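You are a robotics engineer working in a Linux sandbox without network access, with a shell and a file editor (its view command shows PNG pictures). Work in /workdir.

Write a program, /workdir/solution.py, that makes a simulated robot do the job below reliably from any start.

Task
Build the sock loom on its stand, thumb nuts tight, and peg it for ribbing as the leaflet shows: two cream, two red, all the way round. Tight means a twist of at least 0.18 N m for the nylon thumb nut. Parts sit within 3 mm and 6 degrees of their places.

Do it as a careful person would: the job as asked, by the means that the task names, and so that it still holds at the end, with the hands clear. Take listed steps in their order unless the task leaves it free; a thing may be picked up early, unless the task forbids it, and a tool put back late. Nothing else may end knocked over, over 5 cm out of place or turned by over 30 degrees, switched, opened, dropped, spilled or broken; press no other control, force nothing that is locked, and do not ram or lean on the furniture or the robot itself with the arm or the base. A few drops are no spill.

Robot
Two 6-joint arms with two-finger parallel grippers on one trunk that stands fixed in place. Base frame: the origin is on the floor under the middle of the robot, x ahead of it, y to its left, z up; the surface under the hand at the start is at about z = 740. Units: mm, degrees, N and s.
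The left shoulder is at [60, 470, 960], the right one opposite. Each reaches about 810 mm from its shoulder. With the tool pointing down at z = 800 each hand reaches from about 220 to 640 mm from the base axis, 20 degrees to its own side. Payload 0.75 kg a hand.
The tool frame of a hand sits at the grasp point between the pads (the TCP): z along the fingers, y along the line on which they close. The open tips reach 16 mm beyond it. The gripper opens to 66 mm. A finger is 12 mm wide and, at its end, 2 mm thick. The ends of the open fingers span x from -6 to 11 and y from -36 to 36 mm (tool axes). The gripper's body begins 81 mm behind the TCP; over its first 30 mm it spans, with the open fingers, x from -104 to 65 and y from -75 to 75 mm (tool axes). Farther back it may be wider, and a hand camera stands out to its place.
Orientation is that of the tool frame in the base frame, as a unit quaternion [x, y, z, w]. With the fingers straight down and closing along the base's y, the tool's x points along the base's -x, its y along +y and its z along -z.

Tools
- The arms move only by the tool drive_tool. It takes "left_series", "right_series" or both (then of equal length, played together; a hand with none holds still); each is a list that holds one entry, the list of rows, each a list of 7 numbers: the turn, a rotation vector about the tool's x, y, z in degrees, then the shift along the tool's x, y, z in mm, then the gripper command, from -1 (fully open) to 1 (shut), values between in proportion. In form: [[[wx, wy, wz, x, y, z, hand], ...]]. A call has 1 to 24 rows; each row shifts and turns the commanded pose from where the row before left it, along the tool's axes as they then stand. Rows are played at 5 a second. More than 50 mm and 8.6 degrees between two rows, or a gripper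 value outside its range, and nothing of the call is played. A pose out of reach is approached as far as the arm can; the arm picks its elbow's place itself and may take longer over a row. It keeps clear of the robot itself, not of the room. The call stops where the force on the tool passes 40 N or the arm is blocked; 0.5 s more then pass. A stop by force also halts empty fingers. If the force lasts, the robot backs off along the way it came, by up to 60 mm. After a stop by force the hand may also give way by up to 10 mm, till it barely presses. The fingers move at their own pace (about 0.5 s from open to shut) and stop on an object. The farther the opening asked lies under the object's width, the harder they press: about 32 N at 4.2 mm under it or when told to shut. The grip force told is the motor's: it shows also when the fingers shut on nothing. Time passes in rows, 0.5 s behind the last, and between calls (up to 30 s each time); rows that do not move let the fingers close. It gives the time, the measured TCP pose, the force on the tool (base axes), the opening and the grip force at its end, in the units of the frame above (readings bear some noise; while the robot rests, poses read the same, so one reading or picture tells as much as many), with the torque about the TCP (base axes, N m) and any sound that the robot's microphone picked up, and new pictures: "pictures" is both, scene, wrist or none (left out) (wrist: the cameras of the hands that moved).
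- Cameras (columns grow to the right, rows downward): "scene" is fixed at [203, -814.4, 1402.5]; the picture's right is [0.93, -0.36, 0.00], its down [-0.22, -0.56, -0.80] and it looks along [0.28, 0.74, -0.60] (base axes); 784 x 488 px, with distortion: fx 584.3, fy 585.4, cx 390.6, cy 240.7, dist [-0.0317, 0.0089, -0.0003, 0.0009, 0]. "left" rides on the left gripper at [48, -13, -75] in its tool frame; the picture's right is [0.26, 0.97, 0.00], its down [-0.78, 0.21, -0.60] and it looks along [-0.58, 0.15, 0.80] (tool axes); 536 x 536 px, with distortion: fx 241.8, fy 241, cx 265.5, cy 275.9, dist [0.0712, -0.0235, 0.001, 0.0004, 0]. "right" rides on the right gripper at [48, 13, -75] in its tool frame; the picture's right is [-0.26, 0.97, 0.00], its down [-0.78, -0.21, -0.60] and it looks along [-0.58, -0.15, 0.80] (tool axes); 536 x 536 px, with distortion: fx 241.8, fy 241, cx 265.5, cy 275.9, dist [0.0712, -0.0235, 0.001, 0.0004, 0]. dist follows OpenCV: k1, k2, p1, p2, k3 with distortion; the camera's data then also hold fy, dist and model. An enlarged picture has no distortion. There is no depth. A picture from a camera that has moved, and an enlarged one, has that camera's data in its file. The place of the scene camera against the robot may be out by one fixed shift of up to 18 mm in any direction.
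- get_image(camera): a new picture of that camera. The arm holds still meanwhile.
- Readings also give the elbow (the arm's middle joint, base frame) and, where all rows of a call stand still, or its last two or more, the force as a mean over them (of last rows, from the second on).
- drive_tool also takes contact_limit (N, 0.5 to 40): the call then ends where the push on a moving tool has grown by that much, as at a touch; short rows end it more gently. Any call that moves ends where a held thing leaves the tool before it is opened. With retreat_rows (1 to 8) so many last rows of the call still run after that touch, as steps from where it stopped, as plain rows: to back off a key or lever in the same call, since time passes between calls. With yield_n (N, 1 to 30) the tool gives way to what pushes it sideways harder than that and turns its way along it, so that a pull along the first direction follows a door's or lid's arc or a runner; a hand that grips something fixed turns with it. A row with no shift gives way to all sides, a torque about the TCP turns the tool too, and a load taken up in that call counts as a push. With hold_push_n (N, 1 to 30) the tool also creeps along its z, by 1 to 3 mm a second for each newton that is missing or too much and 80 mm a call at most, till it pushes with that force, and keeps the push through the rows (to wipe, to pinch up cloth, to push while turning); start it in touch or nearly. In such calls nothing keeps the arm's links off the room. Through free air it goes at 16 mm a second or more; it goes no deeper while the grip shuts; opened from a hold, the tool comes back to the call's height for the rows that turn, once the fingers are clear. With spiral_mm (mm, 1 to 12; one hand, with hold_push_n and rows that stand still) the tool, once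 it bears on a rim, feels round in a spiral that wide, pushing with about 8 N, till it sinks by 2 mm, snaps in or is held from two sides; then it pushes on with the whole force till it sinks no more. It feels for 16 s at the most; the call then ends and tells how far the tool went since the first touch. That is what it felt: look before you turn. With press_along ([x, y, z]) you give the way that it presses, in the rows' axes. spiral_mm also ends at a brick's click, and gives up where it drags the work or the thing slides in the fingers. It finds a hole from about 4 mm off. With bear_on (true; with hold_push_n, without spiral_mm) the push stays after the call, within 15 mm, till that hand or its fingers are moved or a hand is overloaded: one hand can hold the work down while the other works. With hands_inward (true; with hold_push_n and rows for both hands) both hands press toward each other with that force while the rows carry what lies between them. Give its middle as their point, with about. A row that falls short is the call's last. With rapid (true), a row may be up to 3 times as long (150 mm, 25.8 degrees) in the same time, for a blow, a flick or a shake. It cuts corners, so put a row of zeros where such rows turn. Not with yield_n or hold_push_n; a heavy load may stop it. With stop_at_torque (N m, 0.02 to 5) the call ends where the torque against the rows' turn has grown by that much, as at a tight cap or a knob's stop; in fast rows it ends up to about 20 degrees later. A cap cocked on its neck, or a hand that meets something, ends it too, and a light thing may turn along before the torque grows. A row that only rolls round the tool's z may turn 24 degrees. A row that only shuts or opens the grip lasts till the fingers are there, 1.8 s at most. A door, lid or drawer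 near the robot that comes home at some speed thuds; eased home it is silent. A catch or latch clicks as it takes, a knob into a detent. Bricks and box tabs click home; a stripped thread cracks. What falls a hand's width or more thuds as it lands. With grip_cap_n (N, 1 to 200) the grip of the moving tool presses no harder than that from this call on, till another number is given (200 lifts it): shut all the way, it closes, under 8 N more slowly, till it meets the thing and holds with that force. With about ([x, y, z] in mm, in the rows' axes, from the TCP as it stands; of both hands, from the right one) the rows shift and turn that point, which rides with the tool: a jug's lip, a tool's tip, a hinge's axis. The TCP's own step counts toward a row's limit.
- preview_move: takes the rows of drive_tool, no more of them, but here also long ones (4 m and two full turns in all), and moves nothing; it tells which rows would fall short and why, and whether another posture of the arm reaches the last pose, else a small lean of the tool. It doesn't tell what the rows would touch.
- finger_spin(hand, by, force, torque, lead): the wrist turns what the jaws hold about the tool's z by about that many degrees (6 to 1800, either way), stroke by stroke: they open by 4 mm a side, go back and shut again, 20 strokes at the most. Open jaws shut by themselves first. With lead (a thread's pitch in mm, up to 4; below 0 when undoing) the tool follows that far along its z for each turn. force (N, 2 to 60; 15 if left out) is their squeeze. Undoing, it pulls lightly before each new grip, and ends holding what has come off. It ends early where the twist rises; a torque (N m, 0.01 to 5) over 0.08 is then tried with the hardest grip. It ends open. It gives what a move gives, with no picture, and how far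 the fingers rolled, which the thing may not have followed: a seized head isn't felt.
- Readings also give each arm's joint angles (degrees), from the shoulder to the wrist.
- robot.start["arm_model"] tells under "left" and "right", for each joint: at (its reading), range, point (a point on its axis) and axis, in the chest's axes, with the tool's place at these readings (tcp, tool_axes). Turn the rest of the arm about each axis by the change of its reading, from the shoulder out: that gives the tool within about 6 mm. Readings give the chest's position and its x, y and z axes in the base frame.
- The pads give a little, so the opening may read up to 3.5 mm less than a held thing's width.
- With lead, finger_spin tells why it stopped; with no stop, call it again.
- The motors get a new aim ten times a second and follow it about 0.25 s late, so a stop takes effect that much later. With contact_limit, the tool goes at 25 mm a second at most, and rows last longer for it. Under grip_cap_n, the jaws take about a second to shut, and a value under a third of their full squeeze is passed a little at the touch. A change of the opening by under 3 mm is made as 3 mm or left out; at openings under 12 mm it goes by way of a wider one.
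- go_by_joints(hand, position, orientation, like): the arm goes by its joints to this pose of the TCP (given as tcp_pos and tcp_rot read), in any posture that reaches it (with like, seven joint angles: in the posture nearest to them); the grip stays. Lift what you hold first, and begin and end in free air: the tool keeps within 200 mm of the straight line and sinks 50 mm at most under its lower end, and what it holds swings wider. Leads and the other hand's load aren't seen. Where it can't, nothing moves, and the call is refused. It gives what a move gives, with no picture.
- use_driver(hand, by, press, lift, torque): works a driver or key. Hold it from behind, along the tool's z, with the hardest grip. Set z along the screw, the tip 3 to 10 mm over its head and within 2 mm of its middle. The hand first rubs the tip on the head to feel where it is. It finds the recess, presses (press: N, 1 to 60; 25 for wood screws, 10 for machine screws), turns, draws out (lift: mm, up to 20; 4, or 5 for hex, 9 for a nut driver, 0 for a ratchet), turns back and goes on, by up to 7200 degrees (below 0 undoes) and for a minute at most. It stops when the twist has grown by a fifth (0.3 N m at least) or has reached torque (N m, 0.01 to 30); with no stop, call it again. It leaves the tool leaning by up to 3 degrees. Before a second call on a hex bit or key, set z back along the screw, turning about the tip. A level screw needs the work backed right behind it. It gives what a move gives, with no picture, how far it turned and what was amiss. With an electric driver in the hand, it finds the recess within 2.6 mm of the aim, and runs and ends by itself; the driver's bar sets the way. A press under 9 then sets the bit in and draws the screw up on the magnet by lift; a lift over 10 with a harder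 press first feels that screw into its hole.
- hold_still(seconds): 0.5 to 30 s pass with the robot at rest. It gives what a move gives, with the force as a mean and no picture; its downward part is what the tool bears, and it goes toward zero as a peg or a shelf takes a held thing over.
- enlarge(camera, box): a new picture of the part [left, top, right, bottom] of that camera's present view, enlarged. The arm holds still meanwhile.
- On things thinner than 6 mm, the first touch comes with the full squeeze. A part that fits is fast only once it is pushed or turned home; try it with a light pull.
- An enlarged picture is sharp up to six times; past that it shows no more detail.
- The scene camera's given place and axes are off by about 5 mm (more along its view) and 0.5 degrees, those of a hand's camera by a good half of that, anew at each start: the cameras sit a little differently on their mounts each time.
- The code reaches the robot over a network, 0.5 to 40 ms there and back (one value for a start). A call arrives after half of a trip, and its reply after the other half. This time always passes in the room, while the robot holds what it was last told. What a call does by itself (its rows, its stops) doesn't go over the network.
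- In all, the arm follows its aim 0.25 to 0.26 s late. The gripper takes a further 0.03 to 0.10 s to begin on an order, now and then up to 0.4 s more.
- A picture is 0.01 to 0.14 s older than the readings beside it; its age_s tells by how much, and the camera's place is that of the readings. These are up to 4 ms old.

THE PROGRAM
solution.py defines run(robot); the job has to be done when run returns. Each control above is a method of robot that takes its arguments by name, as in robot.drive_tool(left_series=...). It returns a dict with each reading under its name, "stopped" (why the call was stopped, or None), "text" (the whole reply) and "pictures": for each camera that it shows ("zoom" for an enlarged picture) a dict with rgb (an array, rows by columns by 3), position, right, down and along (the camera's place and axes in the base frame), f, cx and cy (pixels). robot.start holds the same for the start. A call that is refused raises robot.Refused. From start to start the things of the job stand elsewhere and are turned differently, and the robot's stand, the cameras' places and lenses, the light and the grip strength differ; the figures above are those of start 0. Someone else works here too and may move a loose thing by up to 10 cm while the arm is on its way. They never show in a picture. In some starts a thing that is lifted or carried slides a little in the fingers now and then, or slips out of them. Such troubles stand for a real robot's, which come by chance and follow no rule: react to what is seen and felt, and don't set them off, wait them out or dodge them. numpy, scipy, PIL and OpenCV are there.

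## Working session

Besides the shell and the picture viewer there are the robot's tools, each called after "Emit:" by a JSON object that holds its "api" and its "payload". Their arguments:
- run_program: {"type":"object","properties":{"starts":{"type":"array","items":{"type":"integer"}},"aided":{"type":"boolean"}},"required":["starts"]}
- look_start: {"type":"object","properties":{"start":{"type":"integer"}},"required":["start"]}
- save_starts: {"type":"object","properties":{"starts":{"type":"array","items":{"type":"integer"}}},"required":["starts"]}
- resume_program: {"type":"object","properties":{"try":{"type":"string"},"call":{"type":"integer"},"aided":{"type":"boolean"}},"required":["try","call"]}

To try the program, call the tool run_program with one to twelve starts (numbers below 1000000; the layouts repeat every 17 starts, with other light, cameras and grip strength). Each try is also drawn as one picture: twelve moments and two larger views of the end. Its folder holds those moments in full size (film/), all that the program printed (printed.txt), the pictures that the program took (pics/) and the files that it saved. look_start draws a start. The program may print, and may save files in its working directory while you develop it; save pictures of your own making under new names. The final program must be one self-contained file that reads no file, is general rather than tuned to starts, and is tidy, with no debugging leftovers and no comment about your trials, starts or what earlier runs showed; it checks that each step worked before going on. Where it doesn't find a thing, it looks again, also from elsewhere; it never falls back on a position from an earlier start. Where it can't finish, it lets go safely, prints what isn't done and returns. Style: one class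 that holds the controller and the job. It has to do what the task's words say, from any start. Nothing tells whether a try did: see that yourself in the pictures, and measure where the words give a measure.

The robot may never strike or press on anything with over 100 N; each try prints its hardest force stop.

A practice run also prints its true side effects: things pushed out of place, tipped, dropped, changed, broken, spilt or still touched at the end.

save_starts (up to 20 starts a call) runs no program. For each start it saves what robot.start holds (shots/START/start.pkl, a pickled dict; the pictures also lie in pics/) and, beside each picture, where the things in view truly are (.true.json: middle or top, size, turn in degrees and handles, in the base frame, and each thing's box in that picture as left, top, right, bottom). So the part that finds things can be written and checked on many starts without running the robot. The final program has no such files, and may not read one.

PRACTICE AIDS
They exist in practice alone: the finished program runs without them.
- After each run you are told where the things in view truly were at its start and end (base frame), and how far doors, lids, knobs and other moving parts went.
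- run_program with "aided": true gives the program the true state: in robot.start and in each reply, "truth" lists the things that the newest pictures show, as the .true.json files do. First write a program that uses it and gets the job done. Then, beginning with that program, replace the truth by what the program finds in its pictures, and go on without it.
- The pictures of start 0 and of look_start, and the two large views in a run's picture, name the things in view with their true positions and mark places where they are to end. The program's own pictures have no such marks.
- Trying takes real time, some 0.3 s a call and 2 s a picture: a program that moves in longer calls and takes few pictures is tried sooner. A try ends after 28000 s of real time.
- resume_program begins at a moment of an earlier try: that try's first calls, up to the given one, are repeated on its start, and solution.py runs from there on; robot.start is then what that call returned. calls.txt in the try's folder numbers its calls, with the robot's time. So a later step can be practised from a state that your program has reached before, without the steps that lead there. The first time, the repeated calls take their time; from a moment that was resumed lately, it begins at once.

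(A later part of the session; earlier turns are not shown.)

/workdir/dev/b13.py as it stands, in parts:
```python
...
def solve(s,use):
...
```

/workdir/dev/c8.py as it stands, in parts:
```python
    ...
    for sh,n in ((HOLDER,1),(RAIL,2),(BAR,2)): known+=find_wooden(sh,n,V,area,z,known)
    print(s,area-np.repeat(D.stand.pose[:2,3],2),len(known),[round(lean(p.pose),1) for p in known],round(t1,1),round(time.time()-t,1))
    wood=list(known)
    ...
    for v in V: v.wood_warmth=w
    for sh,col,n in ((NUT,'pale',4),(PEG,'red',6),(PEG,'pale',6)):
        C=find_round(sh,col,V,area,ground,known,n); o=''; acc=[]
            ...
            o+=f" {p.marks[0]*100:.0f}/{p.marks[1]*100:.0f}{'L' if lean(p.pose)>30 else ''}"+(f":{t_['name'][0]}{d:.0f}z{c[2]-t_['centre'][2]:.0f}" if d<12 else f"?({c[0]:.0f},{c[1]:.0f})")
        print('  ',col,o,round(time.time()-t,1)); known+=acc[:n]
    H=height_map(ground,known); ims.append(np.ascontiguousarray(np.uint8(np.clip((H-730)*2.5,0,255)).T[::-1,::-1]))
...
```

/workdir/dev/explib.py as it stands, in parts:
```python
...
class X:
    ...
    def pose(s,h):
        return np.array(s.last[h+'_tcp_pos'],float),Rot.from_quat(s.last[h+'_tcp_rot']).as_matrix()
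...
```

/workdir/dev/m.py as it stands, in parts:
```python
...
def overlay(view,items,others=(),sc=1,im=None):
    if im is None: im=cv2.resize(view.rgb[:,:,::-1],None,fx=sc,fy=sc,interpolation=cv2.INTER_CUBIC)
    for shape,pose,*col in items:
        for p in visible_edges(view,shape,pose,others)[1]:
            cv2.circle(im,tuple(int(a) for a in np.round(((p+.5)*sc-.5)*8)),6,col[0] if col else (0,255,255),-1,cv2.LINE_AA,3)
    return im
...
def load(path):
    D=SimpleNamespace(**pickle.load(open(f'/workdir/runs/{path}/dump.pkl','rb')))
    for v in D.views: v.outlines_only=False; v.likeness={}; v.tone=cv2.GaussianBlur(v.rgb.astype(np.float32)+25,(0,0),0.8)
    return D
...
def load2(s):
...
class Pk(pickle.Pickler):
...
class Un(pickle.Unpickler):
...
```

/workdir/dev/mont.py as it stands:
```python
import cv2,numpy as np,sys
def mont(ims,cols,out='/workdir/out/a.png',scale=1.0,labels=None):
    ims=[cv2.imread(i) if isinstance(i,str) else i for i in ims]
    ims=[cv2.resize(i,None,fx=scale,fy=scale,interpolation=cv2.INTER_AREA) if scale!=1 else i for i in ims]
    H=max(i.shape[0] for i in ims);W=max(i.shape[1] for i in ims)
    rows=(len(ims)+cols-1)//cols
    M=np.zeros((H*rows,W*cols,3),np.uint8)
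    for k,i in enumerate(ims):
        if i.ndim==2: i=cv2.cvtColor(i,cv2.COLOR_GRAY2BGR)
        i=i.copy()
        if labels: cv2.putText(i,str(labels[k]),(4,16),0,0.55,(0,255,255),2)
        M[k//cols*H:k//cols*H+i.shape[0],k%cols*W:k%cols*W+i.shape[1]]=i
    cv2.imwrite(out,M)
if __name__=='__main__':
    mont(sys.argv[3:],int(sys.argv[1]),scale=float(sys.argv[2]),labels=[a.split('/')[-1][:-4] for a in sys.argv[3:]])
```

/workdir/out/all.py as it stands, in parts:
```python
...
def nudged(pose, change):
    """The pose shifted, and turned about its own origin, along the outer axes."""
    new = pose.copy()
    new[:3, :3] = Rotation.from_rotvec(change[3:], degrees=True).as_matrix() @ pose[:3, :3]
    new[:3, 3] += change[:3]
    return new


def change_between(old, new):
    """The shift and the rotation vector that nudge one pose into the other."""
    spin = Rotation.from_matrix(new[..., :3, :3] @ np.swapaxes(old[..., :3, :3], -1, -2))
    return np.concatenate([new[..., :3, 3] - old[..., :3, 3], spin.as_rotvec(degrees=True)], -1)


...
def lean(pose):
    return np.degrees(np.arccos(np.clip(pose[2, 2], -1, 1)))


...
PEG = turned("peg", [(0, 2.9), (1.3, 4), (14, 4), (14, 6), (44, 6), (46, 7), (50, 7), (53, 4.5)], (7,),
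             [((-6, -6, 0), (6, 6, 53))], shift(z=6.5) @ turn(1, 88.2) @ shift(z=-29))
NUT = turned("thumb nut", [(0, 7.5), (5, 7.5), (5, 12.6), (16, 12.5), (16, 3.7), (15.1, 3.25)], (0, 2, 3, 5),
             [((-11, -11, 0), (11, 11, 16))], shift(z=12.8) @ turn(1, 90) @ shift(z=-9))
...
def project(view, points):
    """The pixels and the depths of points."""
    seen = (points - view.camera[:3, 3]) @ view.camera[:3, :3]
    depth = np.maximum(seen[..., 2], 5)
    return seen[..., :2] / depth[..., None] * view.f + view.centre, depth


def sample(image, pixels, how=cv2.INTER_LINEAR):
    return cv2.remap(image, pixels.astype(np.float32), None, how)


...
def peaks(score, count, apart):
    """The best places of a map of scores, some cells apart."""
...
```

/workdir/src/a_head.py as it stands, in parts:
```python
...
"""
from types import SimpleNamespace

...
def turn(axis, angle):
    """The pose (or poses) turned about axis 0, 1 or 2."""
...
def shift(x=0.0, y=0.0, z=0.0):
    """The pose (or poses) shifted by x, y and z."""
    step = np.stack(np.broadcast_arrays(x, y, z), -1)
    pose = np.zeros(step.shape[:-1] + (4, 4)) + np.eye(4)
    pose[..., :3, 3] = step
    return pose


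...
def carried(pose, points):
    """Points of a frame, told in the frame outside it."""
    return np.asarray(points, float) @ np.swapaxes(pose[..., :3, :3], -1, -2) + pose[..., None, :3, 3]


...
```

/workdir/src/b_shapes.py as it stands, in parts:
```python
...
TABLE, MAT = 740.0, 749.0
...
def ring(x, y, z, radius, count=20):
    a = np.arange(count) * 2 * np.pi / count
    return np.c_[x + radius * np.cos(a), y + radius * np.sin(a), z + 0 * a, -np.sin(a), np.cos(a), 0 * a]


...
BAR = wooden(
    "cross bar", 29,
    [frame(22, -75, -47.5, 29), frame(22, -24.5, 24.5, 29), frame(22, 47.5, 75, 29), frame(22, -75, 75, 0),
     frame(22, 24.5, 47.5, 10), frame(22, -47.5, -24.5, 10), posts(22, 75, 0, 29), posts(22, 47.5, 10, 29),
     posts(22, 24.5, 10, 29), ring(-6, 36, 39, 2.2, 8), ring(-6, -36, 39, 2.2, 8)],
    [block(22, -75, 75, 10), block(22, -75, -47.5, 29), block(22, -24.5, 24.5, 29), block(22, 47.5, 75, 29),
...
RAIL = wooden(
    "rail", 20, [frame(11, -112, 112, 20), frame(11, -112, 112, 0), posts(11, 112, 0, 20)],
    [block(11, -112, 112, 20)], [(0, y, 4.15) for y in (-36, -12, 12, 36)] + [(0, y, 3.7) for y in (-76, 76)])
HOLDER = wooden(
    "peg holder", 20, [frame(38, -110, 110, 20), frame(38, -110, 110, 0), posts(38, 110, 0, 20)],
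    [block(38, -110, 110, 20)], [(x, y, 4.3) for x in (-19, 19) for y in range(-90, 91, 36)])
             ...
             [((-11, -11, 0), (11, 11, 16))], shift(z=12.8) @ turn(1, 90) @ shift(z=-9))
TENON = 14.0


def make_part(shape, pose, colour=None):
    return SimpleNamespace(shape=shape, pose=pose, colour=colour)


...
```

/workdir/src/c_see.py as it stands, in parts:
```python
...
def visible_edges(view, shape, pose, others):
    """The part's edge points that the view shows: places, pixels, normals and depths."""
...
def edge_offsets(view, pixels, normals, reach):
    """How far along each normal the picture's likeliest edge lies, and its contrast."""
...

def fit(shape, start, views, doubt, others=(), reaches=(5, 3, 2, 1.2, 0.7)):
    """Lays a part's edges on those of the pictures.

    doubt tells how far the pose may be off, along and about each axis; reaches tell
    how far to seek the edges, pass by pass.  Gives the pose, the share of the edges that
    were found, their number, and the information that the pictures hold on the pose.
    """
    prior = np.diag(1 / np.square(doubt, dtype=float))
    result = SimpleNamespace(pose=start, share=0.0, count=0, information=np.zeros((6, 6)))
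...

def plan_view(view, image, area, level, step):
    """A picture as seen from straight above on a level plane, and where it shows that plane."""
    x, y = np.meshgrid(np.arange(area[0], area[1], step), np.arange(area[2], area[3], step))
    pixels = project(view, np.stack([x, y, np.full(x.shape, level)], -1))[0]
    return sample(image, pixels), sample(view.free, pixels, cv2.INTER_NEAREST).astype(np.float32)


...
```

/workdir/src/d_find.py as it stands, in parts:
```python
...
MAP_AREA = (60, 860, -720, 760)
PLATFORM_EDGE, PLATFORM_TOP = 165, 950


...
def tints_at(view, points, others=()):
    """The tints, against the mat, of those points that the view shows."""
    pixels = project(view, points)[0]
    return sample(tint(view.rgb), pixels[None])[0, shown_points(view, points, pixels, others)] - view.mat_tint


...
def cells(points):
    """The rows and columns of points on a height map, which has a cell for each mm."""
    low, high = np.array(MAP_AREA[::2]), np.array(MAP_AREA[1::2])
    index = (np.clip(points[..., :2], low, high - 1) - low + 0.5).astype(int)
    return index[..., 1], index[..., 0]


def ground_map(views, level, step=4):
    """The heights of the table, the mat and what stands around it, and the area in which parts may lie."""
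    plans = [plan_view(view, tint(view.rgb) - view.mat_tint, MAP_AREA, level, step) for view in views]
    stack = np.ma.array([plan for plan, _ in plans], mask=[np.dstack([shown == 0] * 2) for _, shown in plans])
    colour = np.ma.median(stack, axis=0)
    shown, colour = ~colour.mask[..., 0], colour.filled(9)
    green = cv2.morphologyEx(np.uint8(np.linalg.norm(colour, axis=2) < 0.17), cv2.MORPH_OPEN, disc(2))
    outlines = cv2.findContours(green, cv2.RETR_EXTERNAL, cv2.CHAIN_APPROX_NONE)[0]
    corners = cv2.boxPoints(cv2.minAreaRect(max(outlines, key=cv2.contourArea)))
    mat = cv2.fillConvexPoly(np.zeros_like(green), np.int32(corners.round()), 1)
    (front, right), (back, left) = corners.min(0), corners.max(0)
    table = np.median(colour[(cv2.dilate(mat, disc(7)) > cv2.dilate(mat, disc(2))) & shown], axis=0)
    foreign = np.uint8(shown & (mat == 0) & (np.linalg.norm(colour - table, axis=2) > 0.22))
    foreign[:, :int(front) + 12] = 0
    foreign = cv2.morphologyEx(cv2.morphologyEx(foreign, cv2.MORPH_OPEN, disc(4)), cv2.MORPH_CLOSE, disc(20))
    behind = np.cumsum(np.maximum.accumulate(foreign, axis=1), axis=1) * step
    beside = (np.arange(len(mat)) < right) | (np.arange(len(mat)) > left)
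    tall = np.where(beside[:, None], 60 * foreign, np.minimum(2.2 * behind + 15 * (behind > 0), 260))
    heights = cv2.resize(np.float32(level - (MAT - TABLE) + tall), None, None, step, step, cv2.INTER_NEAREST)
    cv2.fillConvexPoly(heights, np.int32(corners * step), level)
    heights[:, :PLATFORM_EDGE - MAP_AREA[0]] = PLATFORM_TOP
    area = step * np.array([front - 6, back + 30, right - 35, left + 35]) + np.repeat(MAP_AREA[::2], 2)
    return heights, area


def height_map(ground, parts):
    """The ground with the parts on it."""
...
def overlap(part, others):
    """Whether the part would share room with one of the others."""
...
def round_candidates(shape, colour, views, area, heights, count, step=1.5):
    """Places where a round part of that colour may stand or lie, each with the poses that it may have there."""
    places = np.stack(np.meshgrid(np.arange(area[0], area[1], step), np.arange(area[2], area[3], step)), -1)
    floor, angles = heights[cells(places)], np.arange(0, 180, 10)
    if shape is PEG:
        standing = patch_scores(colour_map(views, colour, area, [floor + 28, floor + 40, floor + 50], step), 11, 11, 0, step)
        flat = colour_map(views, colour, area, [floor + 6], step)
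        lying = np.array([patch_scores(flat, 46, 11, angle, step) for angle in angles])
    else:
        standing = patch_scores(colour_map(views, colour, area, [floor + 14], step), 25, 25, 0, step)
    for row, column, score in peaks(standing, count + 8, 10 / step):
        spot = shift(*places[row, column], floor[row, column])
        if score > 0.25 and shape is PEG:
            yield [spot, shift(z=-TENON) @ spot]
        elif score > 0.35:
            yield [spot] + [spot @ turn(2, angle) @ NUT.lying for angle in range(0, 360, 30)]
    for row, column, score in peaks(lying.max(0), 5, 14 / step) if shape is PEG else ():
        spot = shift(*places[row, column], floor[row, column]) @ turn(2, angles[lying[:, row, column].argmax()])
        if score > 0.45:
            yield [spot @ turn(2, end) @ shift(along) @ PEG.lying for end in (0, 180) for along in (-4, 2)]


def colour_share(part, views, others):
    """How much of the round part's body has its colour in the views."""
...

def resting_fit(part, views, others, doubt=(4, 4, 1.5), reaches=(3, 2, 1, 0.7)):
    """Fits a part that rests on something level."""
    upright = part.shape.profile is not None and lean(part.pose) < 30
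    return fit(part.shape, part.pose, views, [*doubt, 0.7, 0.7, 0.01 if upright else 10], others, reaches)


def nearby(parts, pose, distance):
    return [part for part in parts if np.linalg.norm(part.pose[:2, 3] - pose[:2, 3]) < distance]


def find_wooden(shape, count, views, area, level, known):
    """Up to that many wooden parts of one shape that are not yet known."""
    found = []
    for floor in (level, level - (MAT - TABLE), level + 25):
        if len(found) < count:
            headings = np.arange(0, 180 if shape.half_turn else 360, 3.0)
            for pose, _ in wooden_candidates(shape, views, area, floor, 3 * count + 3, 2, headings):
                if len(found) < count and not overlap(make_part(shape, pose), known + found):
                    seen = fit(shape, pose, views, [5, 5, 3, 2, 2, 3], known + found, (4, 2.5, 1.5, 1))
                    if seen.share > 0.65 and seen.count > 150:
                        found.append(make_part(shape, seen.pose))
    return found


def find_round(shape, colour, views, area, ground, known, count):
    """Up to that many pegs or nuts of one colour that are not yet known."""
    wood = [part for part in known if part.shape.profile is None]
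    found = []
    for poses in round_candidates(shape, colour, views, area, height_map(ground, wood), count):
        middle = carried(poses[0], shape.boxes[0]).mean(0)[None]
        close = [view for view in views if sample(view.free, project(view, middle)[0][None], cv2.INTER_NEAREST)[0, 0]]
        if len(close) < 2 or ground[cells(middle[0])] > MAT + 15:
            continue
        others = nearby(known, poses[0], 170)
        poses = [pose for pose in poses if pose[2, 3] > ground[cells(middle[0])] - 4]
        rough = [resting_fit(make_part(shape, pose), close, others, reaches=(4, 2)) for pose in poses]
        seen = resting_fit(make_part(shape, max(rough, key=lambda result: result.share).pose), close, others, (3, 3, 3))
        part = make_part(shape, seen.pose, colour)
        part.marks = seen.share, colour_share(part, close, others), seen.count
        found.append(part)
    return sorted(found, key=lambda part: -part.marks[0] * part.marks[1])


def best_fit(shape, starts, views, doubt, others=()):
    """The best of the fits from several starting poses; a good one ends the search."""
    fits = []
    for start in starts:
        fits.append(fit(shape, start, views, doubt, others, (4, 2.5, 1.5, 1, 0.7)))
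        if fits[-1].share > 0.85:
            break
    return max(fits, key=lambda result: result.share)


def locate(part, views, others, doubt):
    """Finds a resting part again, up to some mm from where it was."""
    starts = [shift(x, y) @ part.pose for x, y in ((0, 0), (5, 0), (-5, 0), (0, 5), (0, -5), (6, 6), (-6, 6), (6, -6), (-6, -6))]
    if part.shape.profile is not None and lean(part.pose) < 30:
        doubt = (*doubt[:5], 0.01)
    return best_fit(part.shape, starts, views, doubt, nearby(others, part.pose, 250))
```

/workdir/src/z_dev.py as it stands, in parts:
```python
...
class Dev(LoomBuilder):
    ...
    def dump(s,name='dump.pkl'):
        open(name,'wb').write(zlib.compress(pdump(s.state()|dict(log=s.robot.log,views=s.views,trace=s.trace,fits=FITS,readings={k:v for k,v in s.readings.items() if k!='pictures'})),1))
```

```bash
cd /workdir; python3 - <<'E'
s=open('src/c_see.py').read()
a=s.index('def fit('); b=s.index('def plan_view')
s=s[:a]+'''def fit(shape, start, views, doubt, others=(), reaches=(5, 3, 2, 1.2, 0.7), slack=0.001):
    """Lays a part's edges on those of the pictures.

    doubt tells how far the pose may be off, along and about each axis, and slack how far
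    each view may be off by itself; reaches tell how far to seek the edges, pass by pass.
    Gives the pose, the share of the edges that were found, their number, and the
    information that the pictures hold on the pose.
    """
    prior = np.diag(1 / np.square([*doubt, *[slack] * 2 * len(views)], dtype=float))
    result = unseen = SimpleNamespace(pose=start, share=0.0, count=0, information=np.zeros((6, 6)))
    slips = np.zeros((len(views), 2))
    for reach in reaches:
        rows = []
        for view, slip, own in zip(views, slips, np.eye(len(views))):
            points, pixels, normals, depth = visible_edges(view, shape, result.pose, others)
            if len(points):
                scale = view.f / depth[:, None]
                pull = np.c_[normals, -((pixels - view.centre) * normals).sum(1) / view.f] * scale @ view.camera[:3, :3].T
                wide = np.clip(reach * scale[:, 0], 2, 40)
                rows.append(np.c_[np.transpose(edge_offsets(view, pixels + slip * scale, normals, wide)), wide, scale,
                                  pull, np.radians(np.cross(points - result.pose[:3, 3], pull)), np.kron(own, normals * scale)])
        if not rows:
            return unseen
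        rows = np.vstack(rows)
        (offset, contrast, wide, scale), slope = rows[:, :4].T, rows[:, 4:]
        trust = np.clip(contrast / 0.06, 0, 1) * (contrast > 0.02)
        change, drift = np.zeros(len(prior)), np.r_[change_between(start, result.pose), slips.ravel()]
        for width in (0.6, 0.4, 0.3, 0.25):
            weight = trust / (1 + ((offset - slope @ change) / (width * wide)) ** 2) ** 2
            information = slope.T @ (slope * weight[:, None])
            change = np.linalg.solve(information + prior, slope.T @ (weight * offset) - prior @ drift)
        found = (abs(offset - slope @ change) < np.maximum(1, 0.3 * scale)) & (contrast > 0.02)
        slips = slips + change[6:].reshape(-1, 2)
        result = SimpleNamespace(pose=nudged(result.pose, change[:6]), share=found.mean(), count=found.sum(),
                                 information=information[:6, :6])
    return result


'''+s[b:]
open('src/c_see.py','w').write(s)
s=open('src/d_find.py').read()
s=s.replace("PLATFORM_EDGE, PLATFORM_TOP = 165, 950","PLATFORM_EDGE, PLATFORM_TOP = 165, 950\nSURVEY_SLACK = 0.5")
s=s.replace("0.01 if upright else 10], others, reaches)","0.01 if upright else 10], others, reaches, SURVEY_SLACK)")
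s=s.replace("known + found, (4, 2.5, 1.5, 1))\n                    if seen.share > 0.65 and seen.count > 150:","known + found, (4, 2.5, 1.5, 1), SURVEY_SLACK)\n                    if seen.share > 0.78 and seen.count > 150:")
s=s.replace("""        rough = [resting_fit""","""        if not poses:
            continue
        rough = [resting_fit""")
open('src/d_find.py','w').write(s)
s=open('dev/c8.py').read()
s=s.replace("((NUT,'pale',4),(PEG,'red',6),(PEG,'pale',6))","((PEG,'red',6),(PEG,'pale',6),(NUT,'pale',4))").replace("known+=acc[:n]","known+=[p for p in acc if p.marks[0]>.7][:n]")
s=s.replace("[round(lean(p.pose),1) for p in known]","[round(100*fit(p.shape,p.pose,V,[1]*6,[q for q in known if q is not p],(2,1),.5).share) for p in known]")
open('dev/c8.py','w').write(s)
E
export OMP_NUM_THREADS=1 OPENBLAS_NUM_THREADS=1; (python3 dev/c8.py 0 1 2 3 4 5 > out/s1.txt 2>&1 &  python3 dev/c8.py 7 8 9 10 11 16 > out/s2.txt 2>&1; wait); cat out/s1.txt out/s2.txt | grep -v warmth| cut -c1-170
```

```text
0 [-192.94  319.28 -589.46  588.48] 6 [79, 93, 97, 95, 98, 95] 0.8 10.4
   red  90/100:p0z2 85/100:p0z2 84/99:p0z2 82/98:p0z2 79/100:p0z1 77/99:p1z1 64/64:p9z-10 53/75:p9z1 47/61L?(692,-363) 50/57?(660,-198) 52/54L?(586,-442) 47/60:p10z2 14.4
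   pale  86/99:k0z2 85/100:k0z2 84/83:k1z2 83/78:k0z2 82/74:k0z2 43/100:k4z-1 46/84?(762,-264) 45/86L?(293,-416) 43/88?(752,-262) 35/100?(352,376) 32/100?(776,-264) 29/10
   pale  94/100?(618,407) 93/100?(623,337) 93/100?(558,360) 86/100?(354,367) 36/100L?(572,523) 31/100L?(705,-245) 29/95L?(727,155) 25/100L?(712,-25) 15/100L?(710,-88) 21.
1 [-185.64  310.36 -586.98  589.02] 6 [83, 90, 96, 95, 95, 93] 0.7 11.1
   red  89/100:p0z0 84/99:p1z-0 82/99:p0z1 81/98:p1z-0 84/93:p1z-1 88/81:p0z0 57/80L?(536,-349) 49/56L?(625,-245) 39/68:p12z-3 45/59:p9z-1 46/43?(586,-222) 45/45?(588,-26
   pale  81/100:k0z1 80/98:k1z-1 84/81:k0z0 46/82?(339,475) 43/83:k3z15 80/43:k0z1 32/89?(348,476) 32/86?(742,363) 61/43:k1z-0 22/100L?(674,15) 21.1
   pale  97/100?(580,462) 96/100?(533,496) 95/100?(472,435) 90/100?(348,469) 35/100L?(691,351) 21/100L?(674,69) 18/100L?(677,103) 25.8
2 [-189.34  315.85 -588.45  587.39] 6 [81, 90, 97, 94, 97, 93] 0.8 11.6
   red  82/100:p1z1 82/98:p0z1 81/100:p0z2 79/99:p0z2 77/99:p0z1 77/97:p0z1 57/74L?(674,-152) 57/54:p8z1 46/63:p9z-1 41/58:p10z1 42/39?(634,-144) 42/32?(642,-166) 17.4
   pale  87/99:k1z2 86/100:k0z2 85/100:k1z2 83/100:k1z2 83/100:k0z1 79/100:k0z2 35/87?(305,-388) 27/100L?(754,-104) 40/57?(679,-236) 20/84?(306,-399) 17/90?(307,-374) 22/
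   pale  98/100?(501,367) 97/100?(587,414) 97/100?(638,450) 97/100?(397,375) 30/100L?(748,-39) 20/100L?(740,42) 12/100L?(743,-1) 24.7
3 [-186.16  309.84 -584.22  587.78] 6 [79, 87, 97, 96, 93, 93] 0.8 11.5
   red  84/100:p1z1 82/100:p0z1 84/97:p0z1 86/90:p1z1 83/89:p0z-0 87/75:p0z1 51/72:p11z2 56/59L?(537,-401) 44/59L?(624,-150) 49/43?(616,-261) 42/48?(509,-398) 37/46?(614,
   pale  76/100:k0z1 79/90:k1z1 62/100L?(743,-199) 82/75:k1z1 81/75:k1z1 85/60:k0z1 85/48:k1z1 39/100?(744,-198) 20.8
   pale  95/100?(587,415) 90/100?(393,366) 85/100?(297,364) 78/100?(668,424) 13/100L?(672,-21) 25.0
4 [-190.45  314.42 -586.64  536.02] 6 [82, 92, 97, 94, 89, 92] 0.7 11.3
   red  84/98:p0z0 80/100:p1z0 83/97:p0z1 76/99:p1z0 83/90:p0z1 74/100:p3z-9 50/73L?(507,-352) 52/42:p8z-1 16.3
   pale  94/99L:k0z0 82/95:k1z1 78/82:k0z-0 81/76:k0z-0 79/58:k0z1 85/50:k0z1 41/100?(724,338) 50/77L?(640,-132) 37/100L?(697,-56) 35/88:k6z18 32/87?(734,345) 28/94?(751,
   pale  98/100?(604,408) 97/100?(405,444) 95/100?(332,424) 54/100L?(688,22) 46/100L?(703,-87) 19/100L?(676,90) 23.5
5 [-183.74  312.26 -584.35  587.65] 6 [83, 90, 97, 95, 92, 96] 0.8 11.8
   red  88/100:p1z0 82/100:p1z1 81/100:p0z1 85/95:p1z1 81/98:p0z1 85/90:p0z1 50/62?(601,-220) 49/60:p8z0 48/57:p10z2 48/57L?(635,-314) 45/44:p8z-1 52/11?(583,-209) 47/12?
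   pale  83/99:k0z1 79/99L:k0z0 78/100:k0z1 83/85:k0z1 86/69:k0z1 85/67:k0z1 51/100?(747,-200) 43/100L?(754,-201) 40/100?(674,-181) 37/100?(729,-198) 36/100?(738,-200) 26
   pale  98/100?(436,376) 97/100?(571,461) 95/100?(336,392) 95/100?(376,376) 49/100L?(697,223) 39/100L?(672,-181) 16/100L?(678,-35) 15/100L?(681,-16) 24.2
7 [-187.14  312.86 -584.15  583.85] 6 [79, 89, 86, 84, 96, 95] 0.7 9.9
   red  84/100:p0z1 84/99:p0z1 78/95:p1z2 72/100:p1z1 75/90:p1z2 74/89:p0z1 49/60L?(629,-176) 41/55?(596,-157) 38/53?(625,-174) 45/20?(579,-149) 14.1
   pale  76/66:k0z1 81/57:k1z1 79/57:k0z1 74/57:k1z1 80/47:k1z1 33/93?(543,468) 34/84?(407,471) 71/36:k0z1 29/83?(356,461) 17/100L?(662,-159) 17.9
   pale  97/100?(603,451) 94/100?(417,465) 94/100?(554,473) 86/100?(360,454) 42/98?(661,-204) 15/100L?(666,-90) 13/100L?(669,-56) 13/100L?(672,-34) 23.2
8 [-190.8   316.75 -588.38  588.2 ] 6 [81, 87, 96, 93, 94, 87] 0.6 11.4
   red  74/100:p0z2 72/100:p0z1 70/98:p0z0 73/90:p0z1 67/97:p0z1 41/86:p6z13 33/78:p4z11 43/52:p9z0 39/56L:p10z-20 28/56?(385,-123) 18/32?(402,-252) 29/16?(447,-102) 17.0
   pale  96/100L:k1z-3 89/100L:k0z1 81/100:k0z1 80/100:k0z1 80/100:k0z1 46/92:k3z2 41/100?(746,-50) 39/100?(735,-49) 30/100L?(661,-21) 30/79?(373,-366) 31/67:k6z16 37/50?
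   pale  96/100?(563,464) 95/100?(578,560) 92/100?(502,473) 91/100?(335,465) 55/80L:k9z-15 48/66L?(656,-35) 47/61L?(375,-367) 14/100L?(670,140) 12/100L?(668,103) 25.2
9 [-191.81  315.87 -589.54  588.54] 6 [82, 90, 96, 98, 94, 96] 0.8 11.5
   red  85/97:p0z0 83/98:p0z0 87/93:p1z-0 84/92:p0z-1 78/94:p0z1 86/83:p0z-0 47/53:p11z0 33/30?(382,-341) 16.1
   pale  82/100:k0z1 79/97:k0z-0 78/95:k0z-0 83/83:k0z1 84/80:k0z0 81/82:k0z1 43/100?(689,-264) 42/100?(700,-263) 40/100L?(706,-266) 29/86?(217,374) 15/73?(293,288) 3/100
   pale  98/100?(558,399) 97/100?(517,345) 93/100?(309,342) 46/93?(480,423) 44/89L?(484,429) 42/89L?(635,-249) 15/100L?(636,-77) 12/100L?(634,-99) 12/97L?(293,278) 24.9
10 [-185.84  310.16 -585.23  586.77] 6 [80, 89, 93, 99, 94, 97] 0.8 11.7
   red  79/99:p1z2 80/97:p0z1 79/97:p1z2 76/100:p1z2 73/99:p1z2 77/92:p1z2 47/74L?(596,-191) 39/65:p10z-0 41/59:p9z-1 33/47L:p7z-7 24/39?(391,-353) 37/24?(448,-176) 24/25
   pale  78/99:k0z1 81/93:k1z2 73/100:k1z1 50/89:k3z-1 40/100?(743,-187) 52/76:k3z2 35/100?(732,-187) 35/100?(722,-186) 46/72L?(636,-131) 47/66?(601,-129) 52/54:k2z-1 23/
   pale  99/100?(496,416) 98/100?(507,361) 98/100?(552,442) 91/100L?(640,383) 30/100L?(679,-175) 17/100L?(676,-60) 11/100L?(670,-13) 24.9
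11 [-186.23  309.77 -584.45  587.55] 6 [81, 92, 96, 99, 97, 97] 0.8 11.4
   red  81/99L:p0z0 78/100:p1z1 77/99:p0z2 80/94:p1z-0 77/95:p1z1 74/100:p1z1 48/65L?(609,-369) 49/45:p9z1 39/53:p11z1 39/50:p8z0 41/40?(315,-249) 38/40?(327,-250) 40/33?
   pale  90/100L:k1z1 84/100:k0z2 83/100:k0z2 83/100:k0z2 85/84:k0z2 78/85:k0z2 43/97?(550,363) 33/100L?(520,512) 29/100L?(651,-113) 32/89?(526,468) 24/100?(519,503) 19/9
   pale  98/100?(454,327) 98/100?(562,368) 97/100?(409,330) 73/97?(624,369) 55/100L?(615,370) 39/100L?(523,526) 32/100L?(521,546) 25.6
16 [-189.58  314.92 -586.57  588.17] 6 [82, 91, 99, 95, 99, 96] 0.8 12.0
   red  86/98:p0z0 79/99L:p1z-1 81/96:p1z0 79/96:p0z1 76/100:p0z1 71/96:p1z-0 49/70:p8z19 56/57L:p10z-22 55/54:p9z-1 44/68?(430,-543) 40/69:p11z17 48/46?(428,-530) 17.5
   pale  83/100:k0z-0 82/90:k0z1 80/90:k0z1 84/63:k0z1 83/59:k0z1 57/71:k1z2 33/100L?(662,-259) 29/96?(222,323) 21.4
   pale  99/100?(461,317) 98/100?(542,298) 97/100?(547,368) 97/100?(404,276) 45/79L?(670,-302) 24/100L?(653,-186) 21/100L?(642,-120) 14/100L?(647,-157) 12/100L?(645,-141)
```

```bash
cd /workdir; cp -r src out/src_bak1; python3 - <<'E'
s=open('src/d_find.py').read()
a=s.index('    for row, column, score in peaks(standing'); b=s.index('    for row, column, score in peaks(lying')
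s=s[:a]+'''    for row, column, score in peaks(standing, count + 8, 10 / step):
        x, y = places[row, column]
        spot, spots = shift(x, y, floor[row, column]), list(shift(x, y, np.unique(heights[cells(ring(x, y, 0, 8))].round())))
        if score > 0.25 and shape is PEG:
            yield spots + [shift(z=-TENON) @ spot] * bool(spot[2, 3] > MAT + TENON)
        elif score > 0.35:
            yield spots + [spot @ NUT_FLIPPED] + [spot @ turn(2, angle) @ NUT.lying for angle in range(0, 360, 30)]
'''+s[b:]
a=s.index('def resting_fit'); b=s.index('def nearby')
s=s[:a]+'''def on_end(part):
    """Whether it is a round part with its axis upright, so that its heading means nothing."""
    return part.shape.profile is not None and abs(part.pose[2, 2]) > 0.85


def resting_fit(part, views, others, doubt=(4, 4, 1.5), reaches=(3, 2, 1, 0.7)):
    """Fits a part that rests on something level."""
    return fit(part.shape, part.pose, views, [*doubt, 0.7, 0.7, 0.01 if on_end(part) else 10], others, reaches, SURVEY_SLACK)


'''+s[b:]
a=s.index('def find_round'); b=s.index('def best_fit')
s=s[:a]+'''def find_round(shape, colour, count, views, area, ground, known):
    """Up to that many pegs or nuts of one colour that are not yet known."""
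    heights = height_map(ground, [part for part in known if part.shape.profile is None])
    candidates, found = list(round_candidates(shape, colour, views, area, heights, count)) if count else [], []
    for step, poses in product(shift([0, 3, -3, 3, -3], [0, 3, 3, -3, -3]), candidates):
        middle = carried(poses[0], shape.boxes[0]).mean(0)[None]
        close = [view for view in views if sample(view.free, project(view, middle)[0][None], cv2.INTER_NEAREST)[0, 0]]
        others = nearby(known + found, poses[0], 170)
        starts = [make_part(shape, step @ pose) for pose in poses if not overlap(make_part(shape, pose), others)]
        if len(found) < count and starts and len(close) > 1 and ground[cells(middle[0])] < MAT + 15:
            rough = max((resting_fit(start, close, others, reaches=(4, 2)) for start in starts), key=lambda seen: seen.share)
            seen = resting_fit(make_part(shape, rough.pose), close, others, (3, 3, 3))
            part = make_part(shape, seen.pose, colour)
            if (seen.share > (0.66 if on_end(part) else 0.72) and colour_share(part, close, others) > 0.25
                    and not overlap(part, others)):
                found.append(part)
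    return found


'''+s[b:]
s=s.replace("    if part.shape.profile is not None and lean(part.pose) < 30:\n        doubt = (*doubt[:5], 0.01)\n    return best_fit(part.shape, starts, views, doubt, nearby(others, part.pose, 250))",
"    return best_fit(part.shape, starts, views, (*doubt[:5], 0.01) if on_end(part) else doubt, nearby(others, part.pose, 250), slack)")
s=s.replace("def locate(part, views, others, doubt):","def locate(part, views, others, doubt, slack=0.001):")
s=s.replace("def best_fit(shape, starts, views, doubt, others=()):","def best_fit(shape, starts, views, doubt, others=(), slack=0.001):").replace("others, (4, 2.5, 1.5, 1, 0.7)))","others, (4, 2.5, 1.5, 1, 0.7), slack))")
open('src/d_find.py','w').write(s)
s=open('src/a_head.py').read()
s=s.replace("from types import","from itertools import product\nfrom types import")
open('src/a_head.py','w').write(s)
s=open('src/b_shapes.py').read()
s=s.replace("TENON = 14.0\n","NUT_FLIPPED = shift(z=16) @ turn(1, 180)\nTENON = 14.0\n")
open('src/b_shapes.py','w').write(s)
E
cat > dev/c8.py <<'E'
exec(open('/workdir/dev/m.py').read())
for s in map(int,sys.argv[1:]):
    D=load2(s); V=D.V; t=time.time(); z=D.stand.pose[2,3]+.7
    ground,area=ground_map(V,z); known=[D.stand]; t1=time.time()-t
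    for sh,n in ((HOLDER,1),(RAIL,2),(BAR,2)): known+=find_wooden(sh,n,V,area,z,known)
    W=np.vstack([tints_at(v,carried(p.pose,[(8,y,p.shape.level) for y in (-68,-56,-20,0,20,56,68)]),[]) for v in V for p in known[2:]]); w=np.median(W@[1,-1])
    for v in V: v.wood_warmth=w
    o=f'{s} {len(known)}'
    for sh,col,n in ((PEG,'red',6),(PEG,'pale',6),(NUT,'pale',4)):
        C=find_round(sh,col,n,V,area,ground,known); o+=f' | {len(C)}'
        for p in C:
            c=carried(p.pose,[(0,0,26.5 if sh is PEG else 8)])[0]
            t_=min(D.T,key=lambda t:np.linalg.norm(t['xy']-c[:2])); d=np.linalg.norm(t_['xy']-c[:2])
            o+=f" {'L' if lean(p.pose)>30 else ''}"+(f"{d:.0f}z{c[2]-t_['centre'][2]:.0f}" if d<12 else f"?{lean(p.pose):.0f}")
        known+=C
    print(o,round(time.time()-t))
    f=io.BytesIO(); Pk(f).dump((ground,area,known)); open(f'/workdir/out/known{s}.pkl','wb').write(zlib.compress(f.getvalue()))
E
export OMP_NUM_THREADS=1 OPENBLAS_NUM_THREADS=1; (python3 dev/c8.py 0 1 2 3 4 5 > out/s1.txt 2>&1 &  python3 dev/c8.py 7 8 9 10 11 16 > out/s2.txt 2>&1; wait); cat out/s1.txt out/s2.txt | cut -c1-170
```

```text
0 6 | 6 0z1 1z1 0z2 0z2 0z2 0z2 | 6 0z2 0z2 0z2 0z2 0z2 0z2 | 4 ?0 ?0 ?1 ?1 22
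1 6 | 6 1z-1 1z-0 1z-0 0z1 0z0 0z0 | 6 1z-1 0z0 0z1 0z1 0z1 0z1 | 4 ?0 ?1 ?1 ?1 22
2 6 | 6 0z1 0z1 0z1 1z1 0z2 0z2 | 6 0z2 0z2 1z2 1z2 0z1 1z2 | 4 ?0 ?1 ?1 ?1 18
3 6 | 6 0z-0 0z1 1z1 0z1 0z1 1z1 | 6 0z1 1z1 1z1 1z1 0z1 1z1 | 4 ?0 ?2 ?1 ?1 19
4 6 | 6 1z0 1z-1 1z0 0z1 1z0 0z1 | 6 1z1 0z-0 0z-0 0z1 0z1 L0z0 | 3 ?0 ?1 ?1 22
5 6 | 6 1z1 1z1 0z1 1z0 0z1 1z1 | 6 0z1 0z1 0z1 0z1 0z1 L0z0 | 4 ?0 ?1 ?1 ?0 18
7 6 | 6 0z1 0z1 0z1 1z1 1z2 1z2 | 6 1z1 1z1 0z1 1z1 0z1 0z0 | 4 ?0 ?1 ?1 ?1 21
8 6 | 6 0z1 0z0 0z1 0z2 0z1 0z1 | 6 0z1 0z1 0z1 L1z-3 L0z1 0z2 | 4 ?0 ?1 ?1 ?1 23
9 6 | 6 0z-0 1z-0 0z0 0z1 0z0 0z-0 | 6 0z-0 0z-0 0z0 0z1 0z1 1z-0 | 4 ?0 ?1 ?1 ?1 22
10 6 | 6 0z1 1z2 1z2 1z2 1z2 1z2 | 6 0z1 1z2 5z-8 1z1 1z1 1z2 | 4 ?1 ?1 L?89 ?1 21
11 6 | 6 1z-2 1z1 0z2 1z1 1z1 L0z0 | 6 0z2 0z2 0z2 0z2 L1z1 0z2 | 4 ?1 ?0 ?0 ?1 23
16 6 | 6 1z0 0z1 1z-0 0z0 0z1 L1z-1 | 6 0z1 0z-0 0z1 0z1 0z1 0z1 | 4 ?0 ?1 ?1 ?0 21
```

```bash
cd /workdir; cat > dev/f4.py <<'E'
exec(open('/workdir/dev/m.py').read())
s=4; D=load2(s)
ground,area,known=Un(io.BytesIO(zlib.decompress(open(f'out/known{s}.pkl','rb').read()))).load()
print([(t['name'],t['centre']) for t in D.T if 'nut' in t['name']],[p.pose[:3,3] for p in known if p.shape is NUT],area)
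for f in glob.glob('shots/4/pics/*.true.json'): print([(t['name'],t.get('centre')) for t in (lambda j:j if isinstance(j,list) else j['things'])(json.load(open(f))) if 'nut' in t['name']])
ims=[overlay(v,[(p.shape,p.pose) for p in known]) for v in D.V[:16]]
H=height_map(ground,known); ims=[ims[k] for k in (0,1,2,3,5)]+[cv2.resize(np.ascontiguousarray(np.uint8(np.clip((H-730)*2.5,0,255)).T[::-1,::-1]),(536,290))]
s=10; D=load2(s)
ground,area,known=Un(io.BytesIO(zlib.decompress(open(f'out/known{s}.pkl','rb').read()))).load()
print([p.pose[:3,3] for p in known if p.shape is PEG and p.colour=='pale'],[(t['centre']) for t in D.T if 'knit' in t['name']])
ims+=[overlay(v,[(p.shape,p.pose) for p in known]) for v in (D.V[18],D.V[20],D.V[22])]
mont(ims,3,scale=.75)
E
python3 dev/f4.py
```

```text
[] [array([331.96, 423.72, 750.6 ]), array([405.42, 444.29, 749.76]), array([603.7 , 407.67, 749.66])] [ 246.39  751.26 -518.57  604.08]
[]
[]
[]
[array([ 377.32, -442.94,  740.1 ]), array([ 473.52, -355.34,  750.43]), array([ 618.36, -130.46,  740.63]), array([ 547.92, -189.12,  749.91]), array([ 472.56, -425.25,  749.67]), array([ 461.72, -243.41,  750.77])] [[617.0, -127.0, 775.0], [475.0, -423.0, 775.0], [380.0, -441.0, 766.0], [551.0, -187.0, 775.0], [477.0, -353.0, 775.0], [465.0, -241.0, 775.0]]
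```

View /workdir/out/a.png

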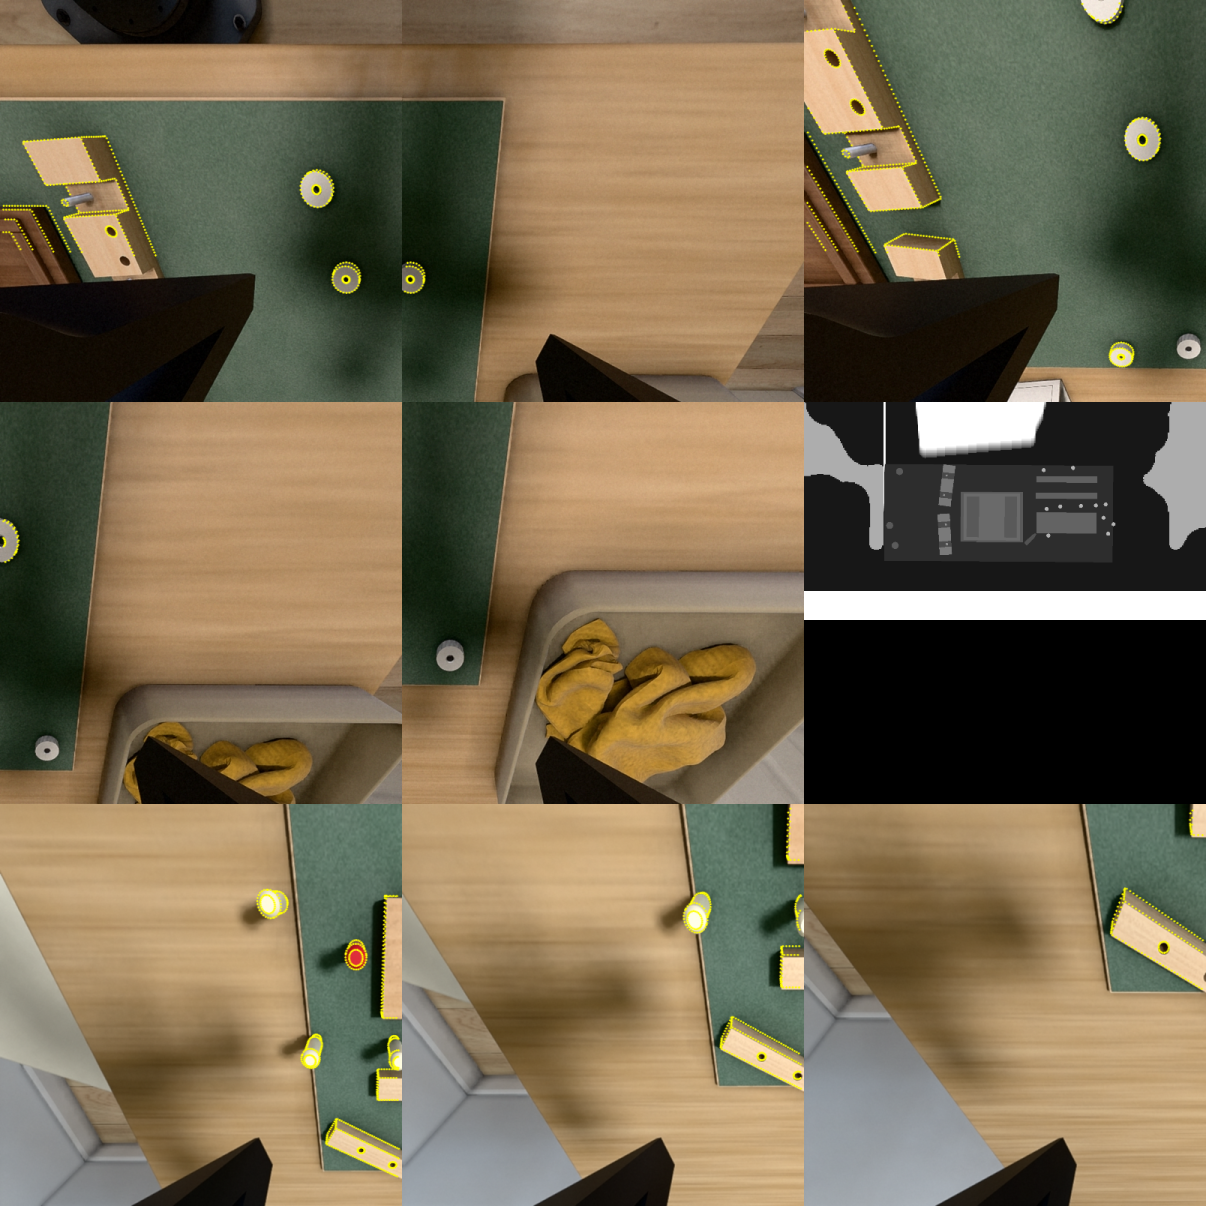

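```bash
cd /workdir; python3 - <<'E'
s=open('src/d_find.py').read()
s=s.replace("np.uint8(np.linalg.norm(colour, axis=2) < 0.17)","np.uint8((colour[..., 0] < 0.15) & (colour.sum(2) < 0.15))")
s=s.replace("ring(x, y, 0, 8)","ring(x, y, 0, 14)")
open('src/d_find.py','w').write(s)
E
cat > dev/f5.py <<'E'
exec(open('/workdir/dev/m.py').read())
ims=[]
for s in (0,1,2,3,4,5,7,8,9,10,11,16):
    D=load2(s); z=D.stand.pose[2,3]+.7
    known=Un(io.BytesIO(zlib.decompress(open(f'out/known{s}.pkl','rb').read()))).load()[2]
    ground,area=ground_map(D.V,z); print(s,area-np.repeat(D.stand.pose[:2,3],2))
    H=height_map(ground,known); ims.append(np.ascontiguousarray(np.uint8(np.clip((H-730)*2.5,0,255)).T[::-1,::-1]))
mont(ims,3,scale=.3)
E
python3 dev/f5.py
```

```text
0 [-193.2   319.49 -589.55  590.71]
1 [-185.64  310.36 -586.98  589.02]
2 [-189.25  315.72 -588.4   587.73]
3 [-186.16  309.84 -584.22  587.78]
4 [-190.37  314.76 -588.84  588.73]
5 [-183.74  312.26 -584.35  587.65]
7 [-187.14  312.86 -584.15  583.85]
8 [-190.64  316.67 -588.29  588.19]
9 [-191.51  315.88 -589.44  588.92]
10 [-185.84  310.16 -585.23  586.77]
11 [-186.23  313.77 -584.45  587.55]
16 [-189.78  314.69 -588.23  588.3 ]
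```

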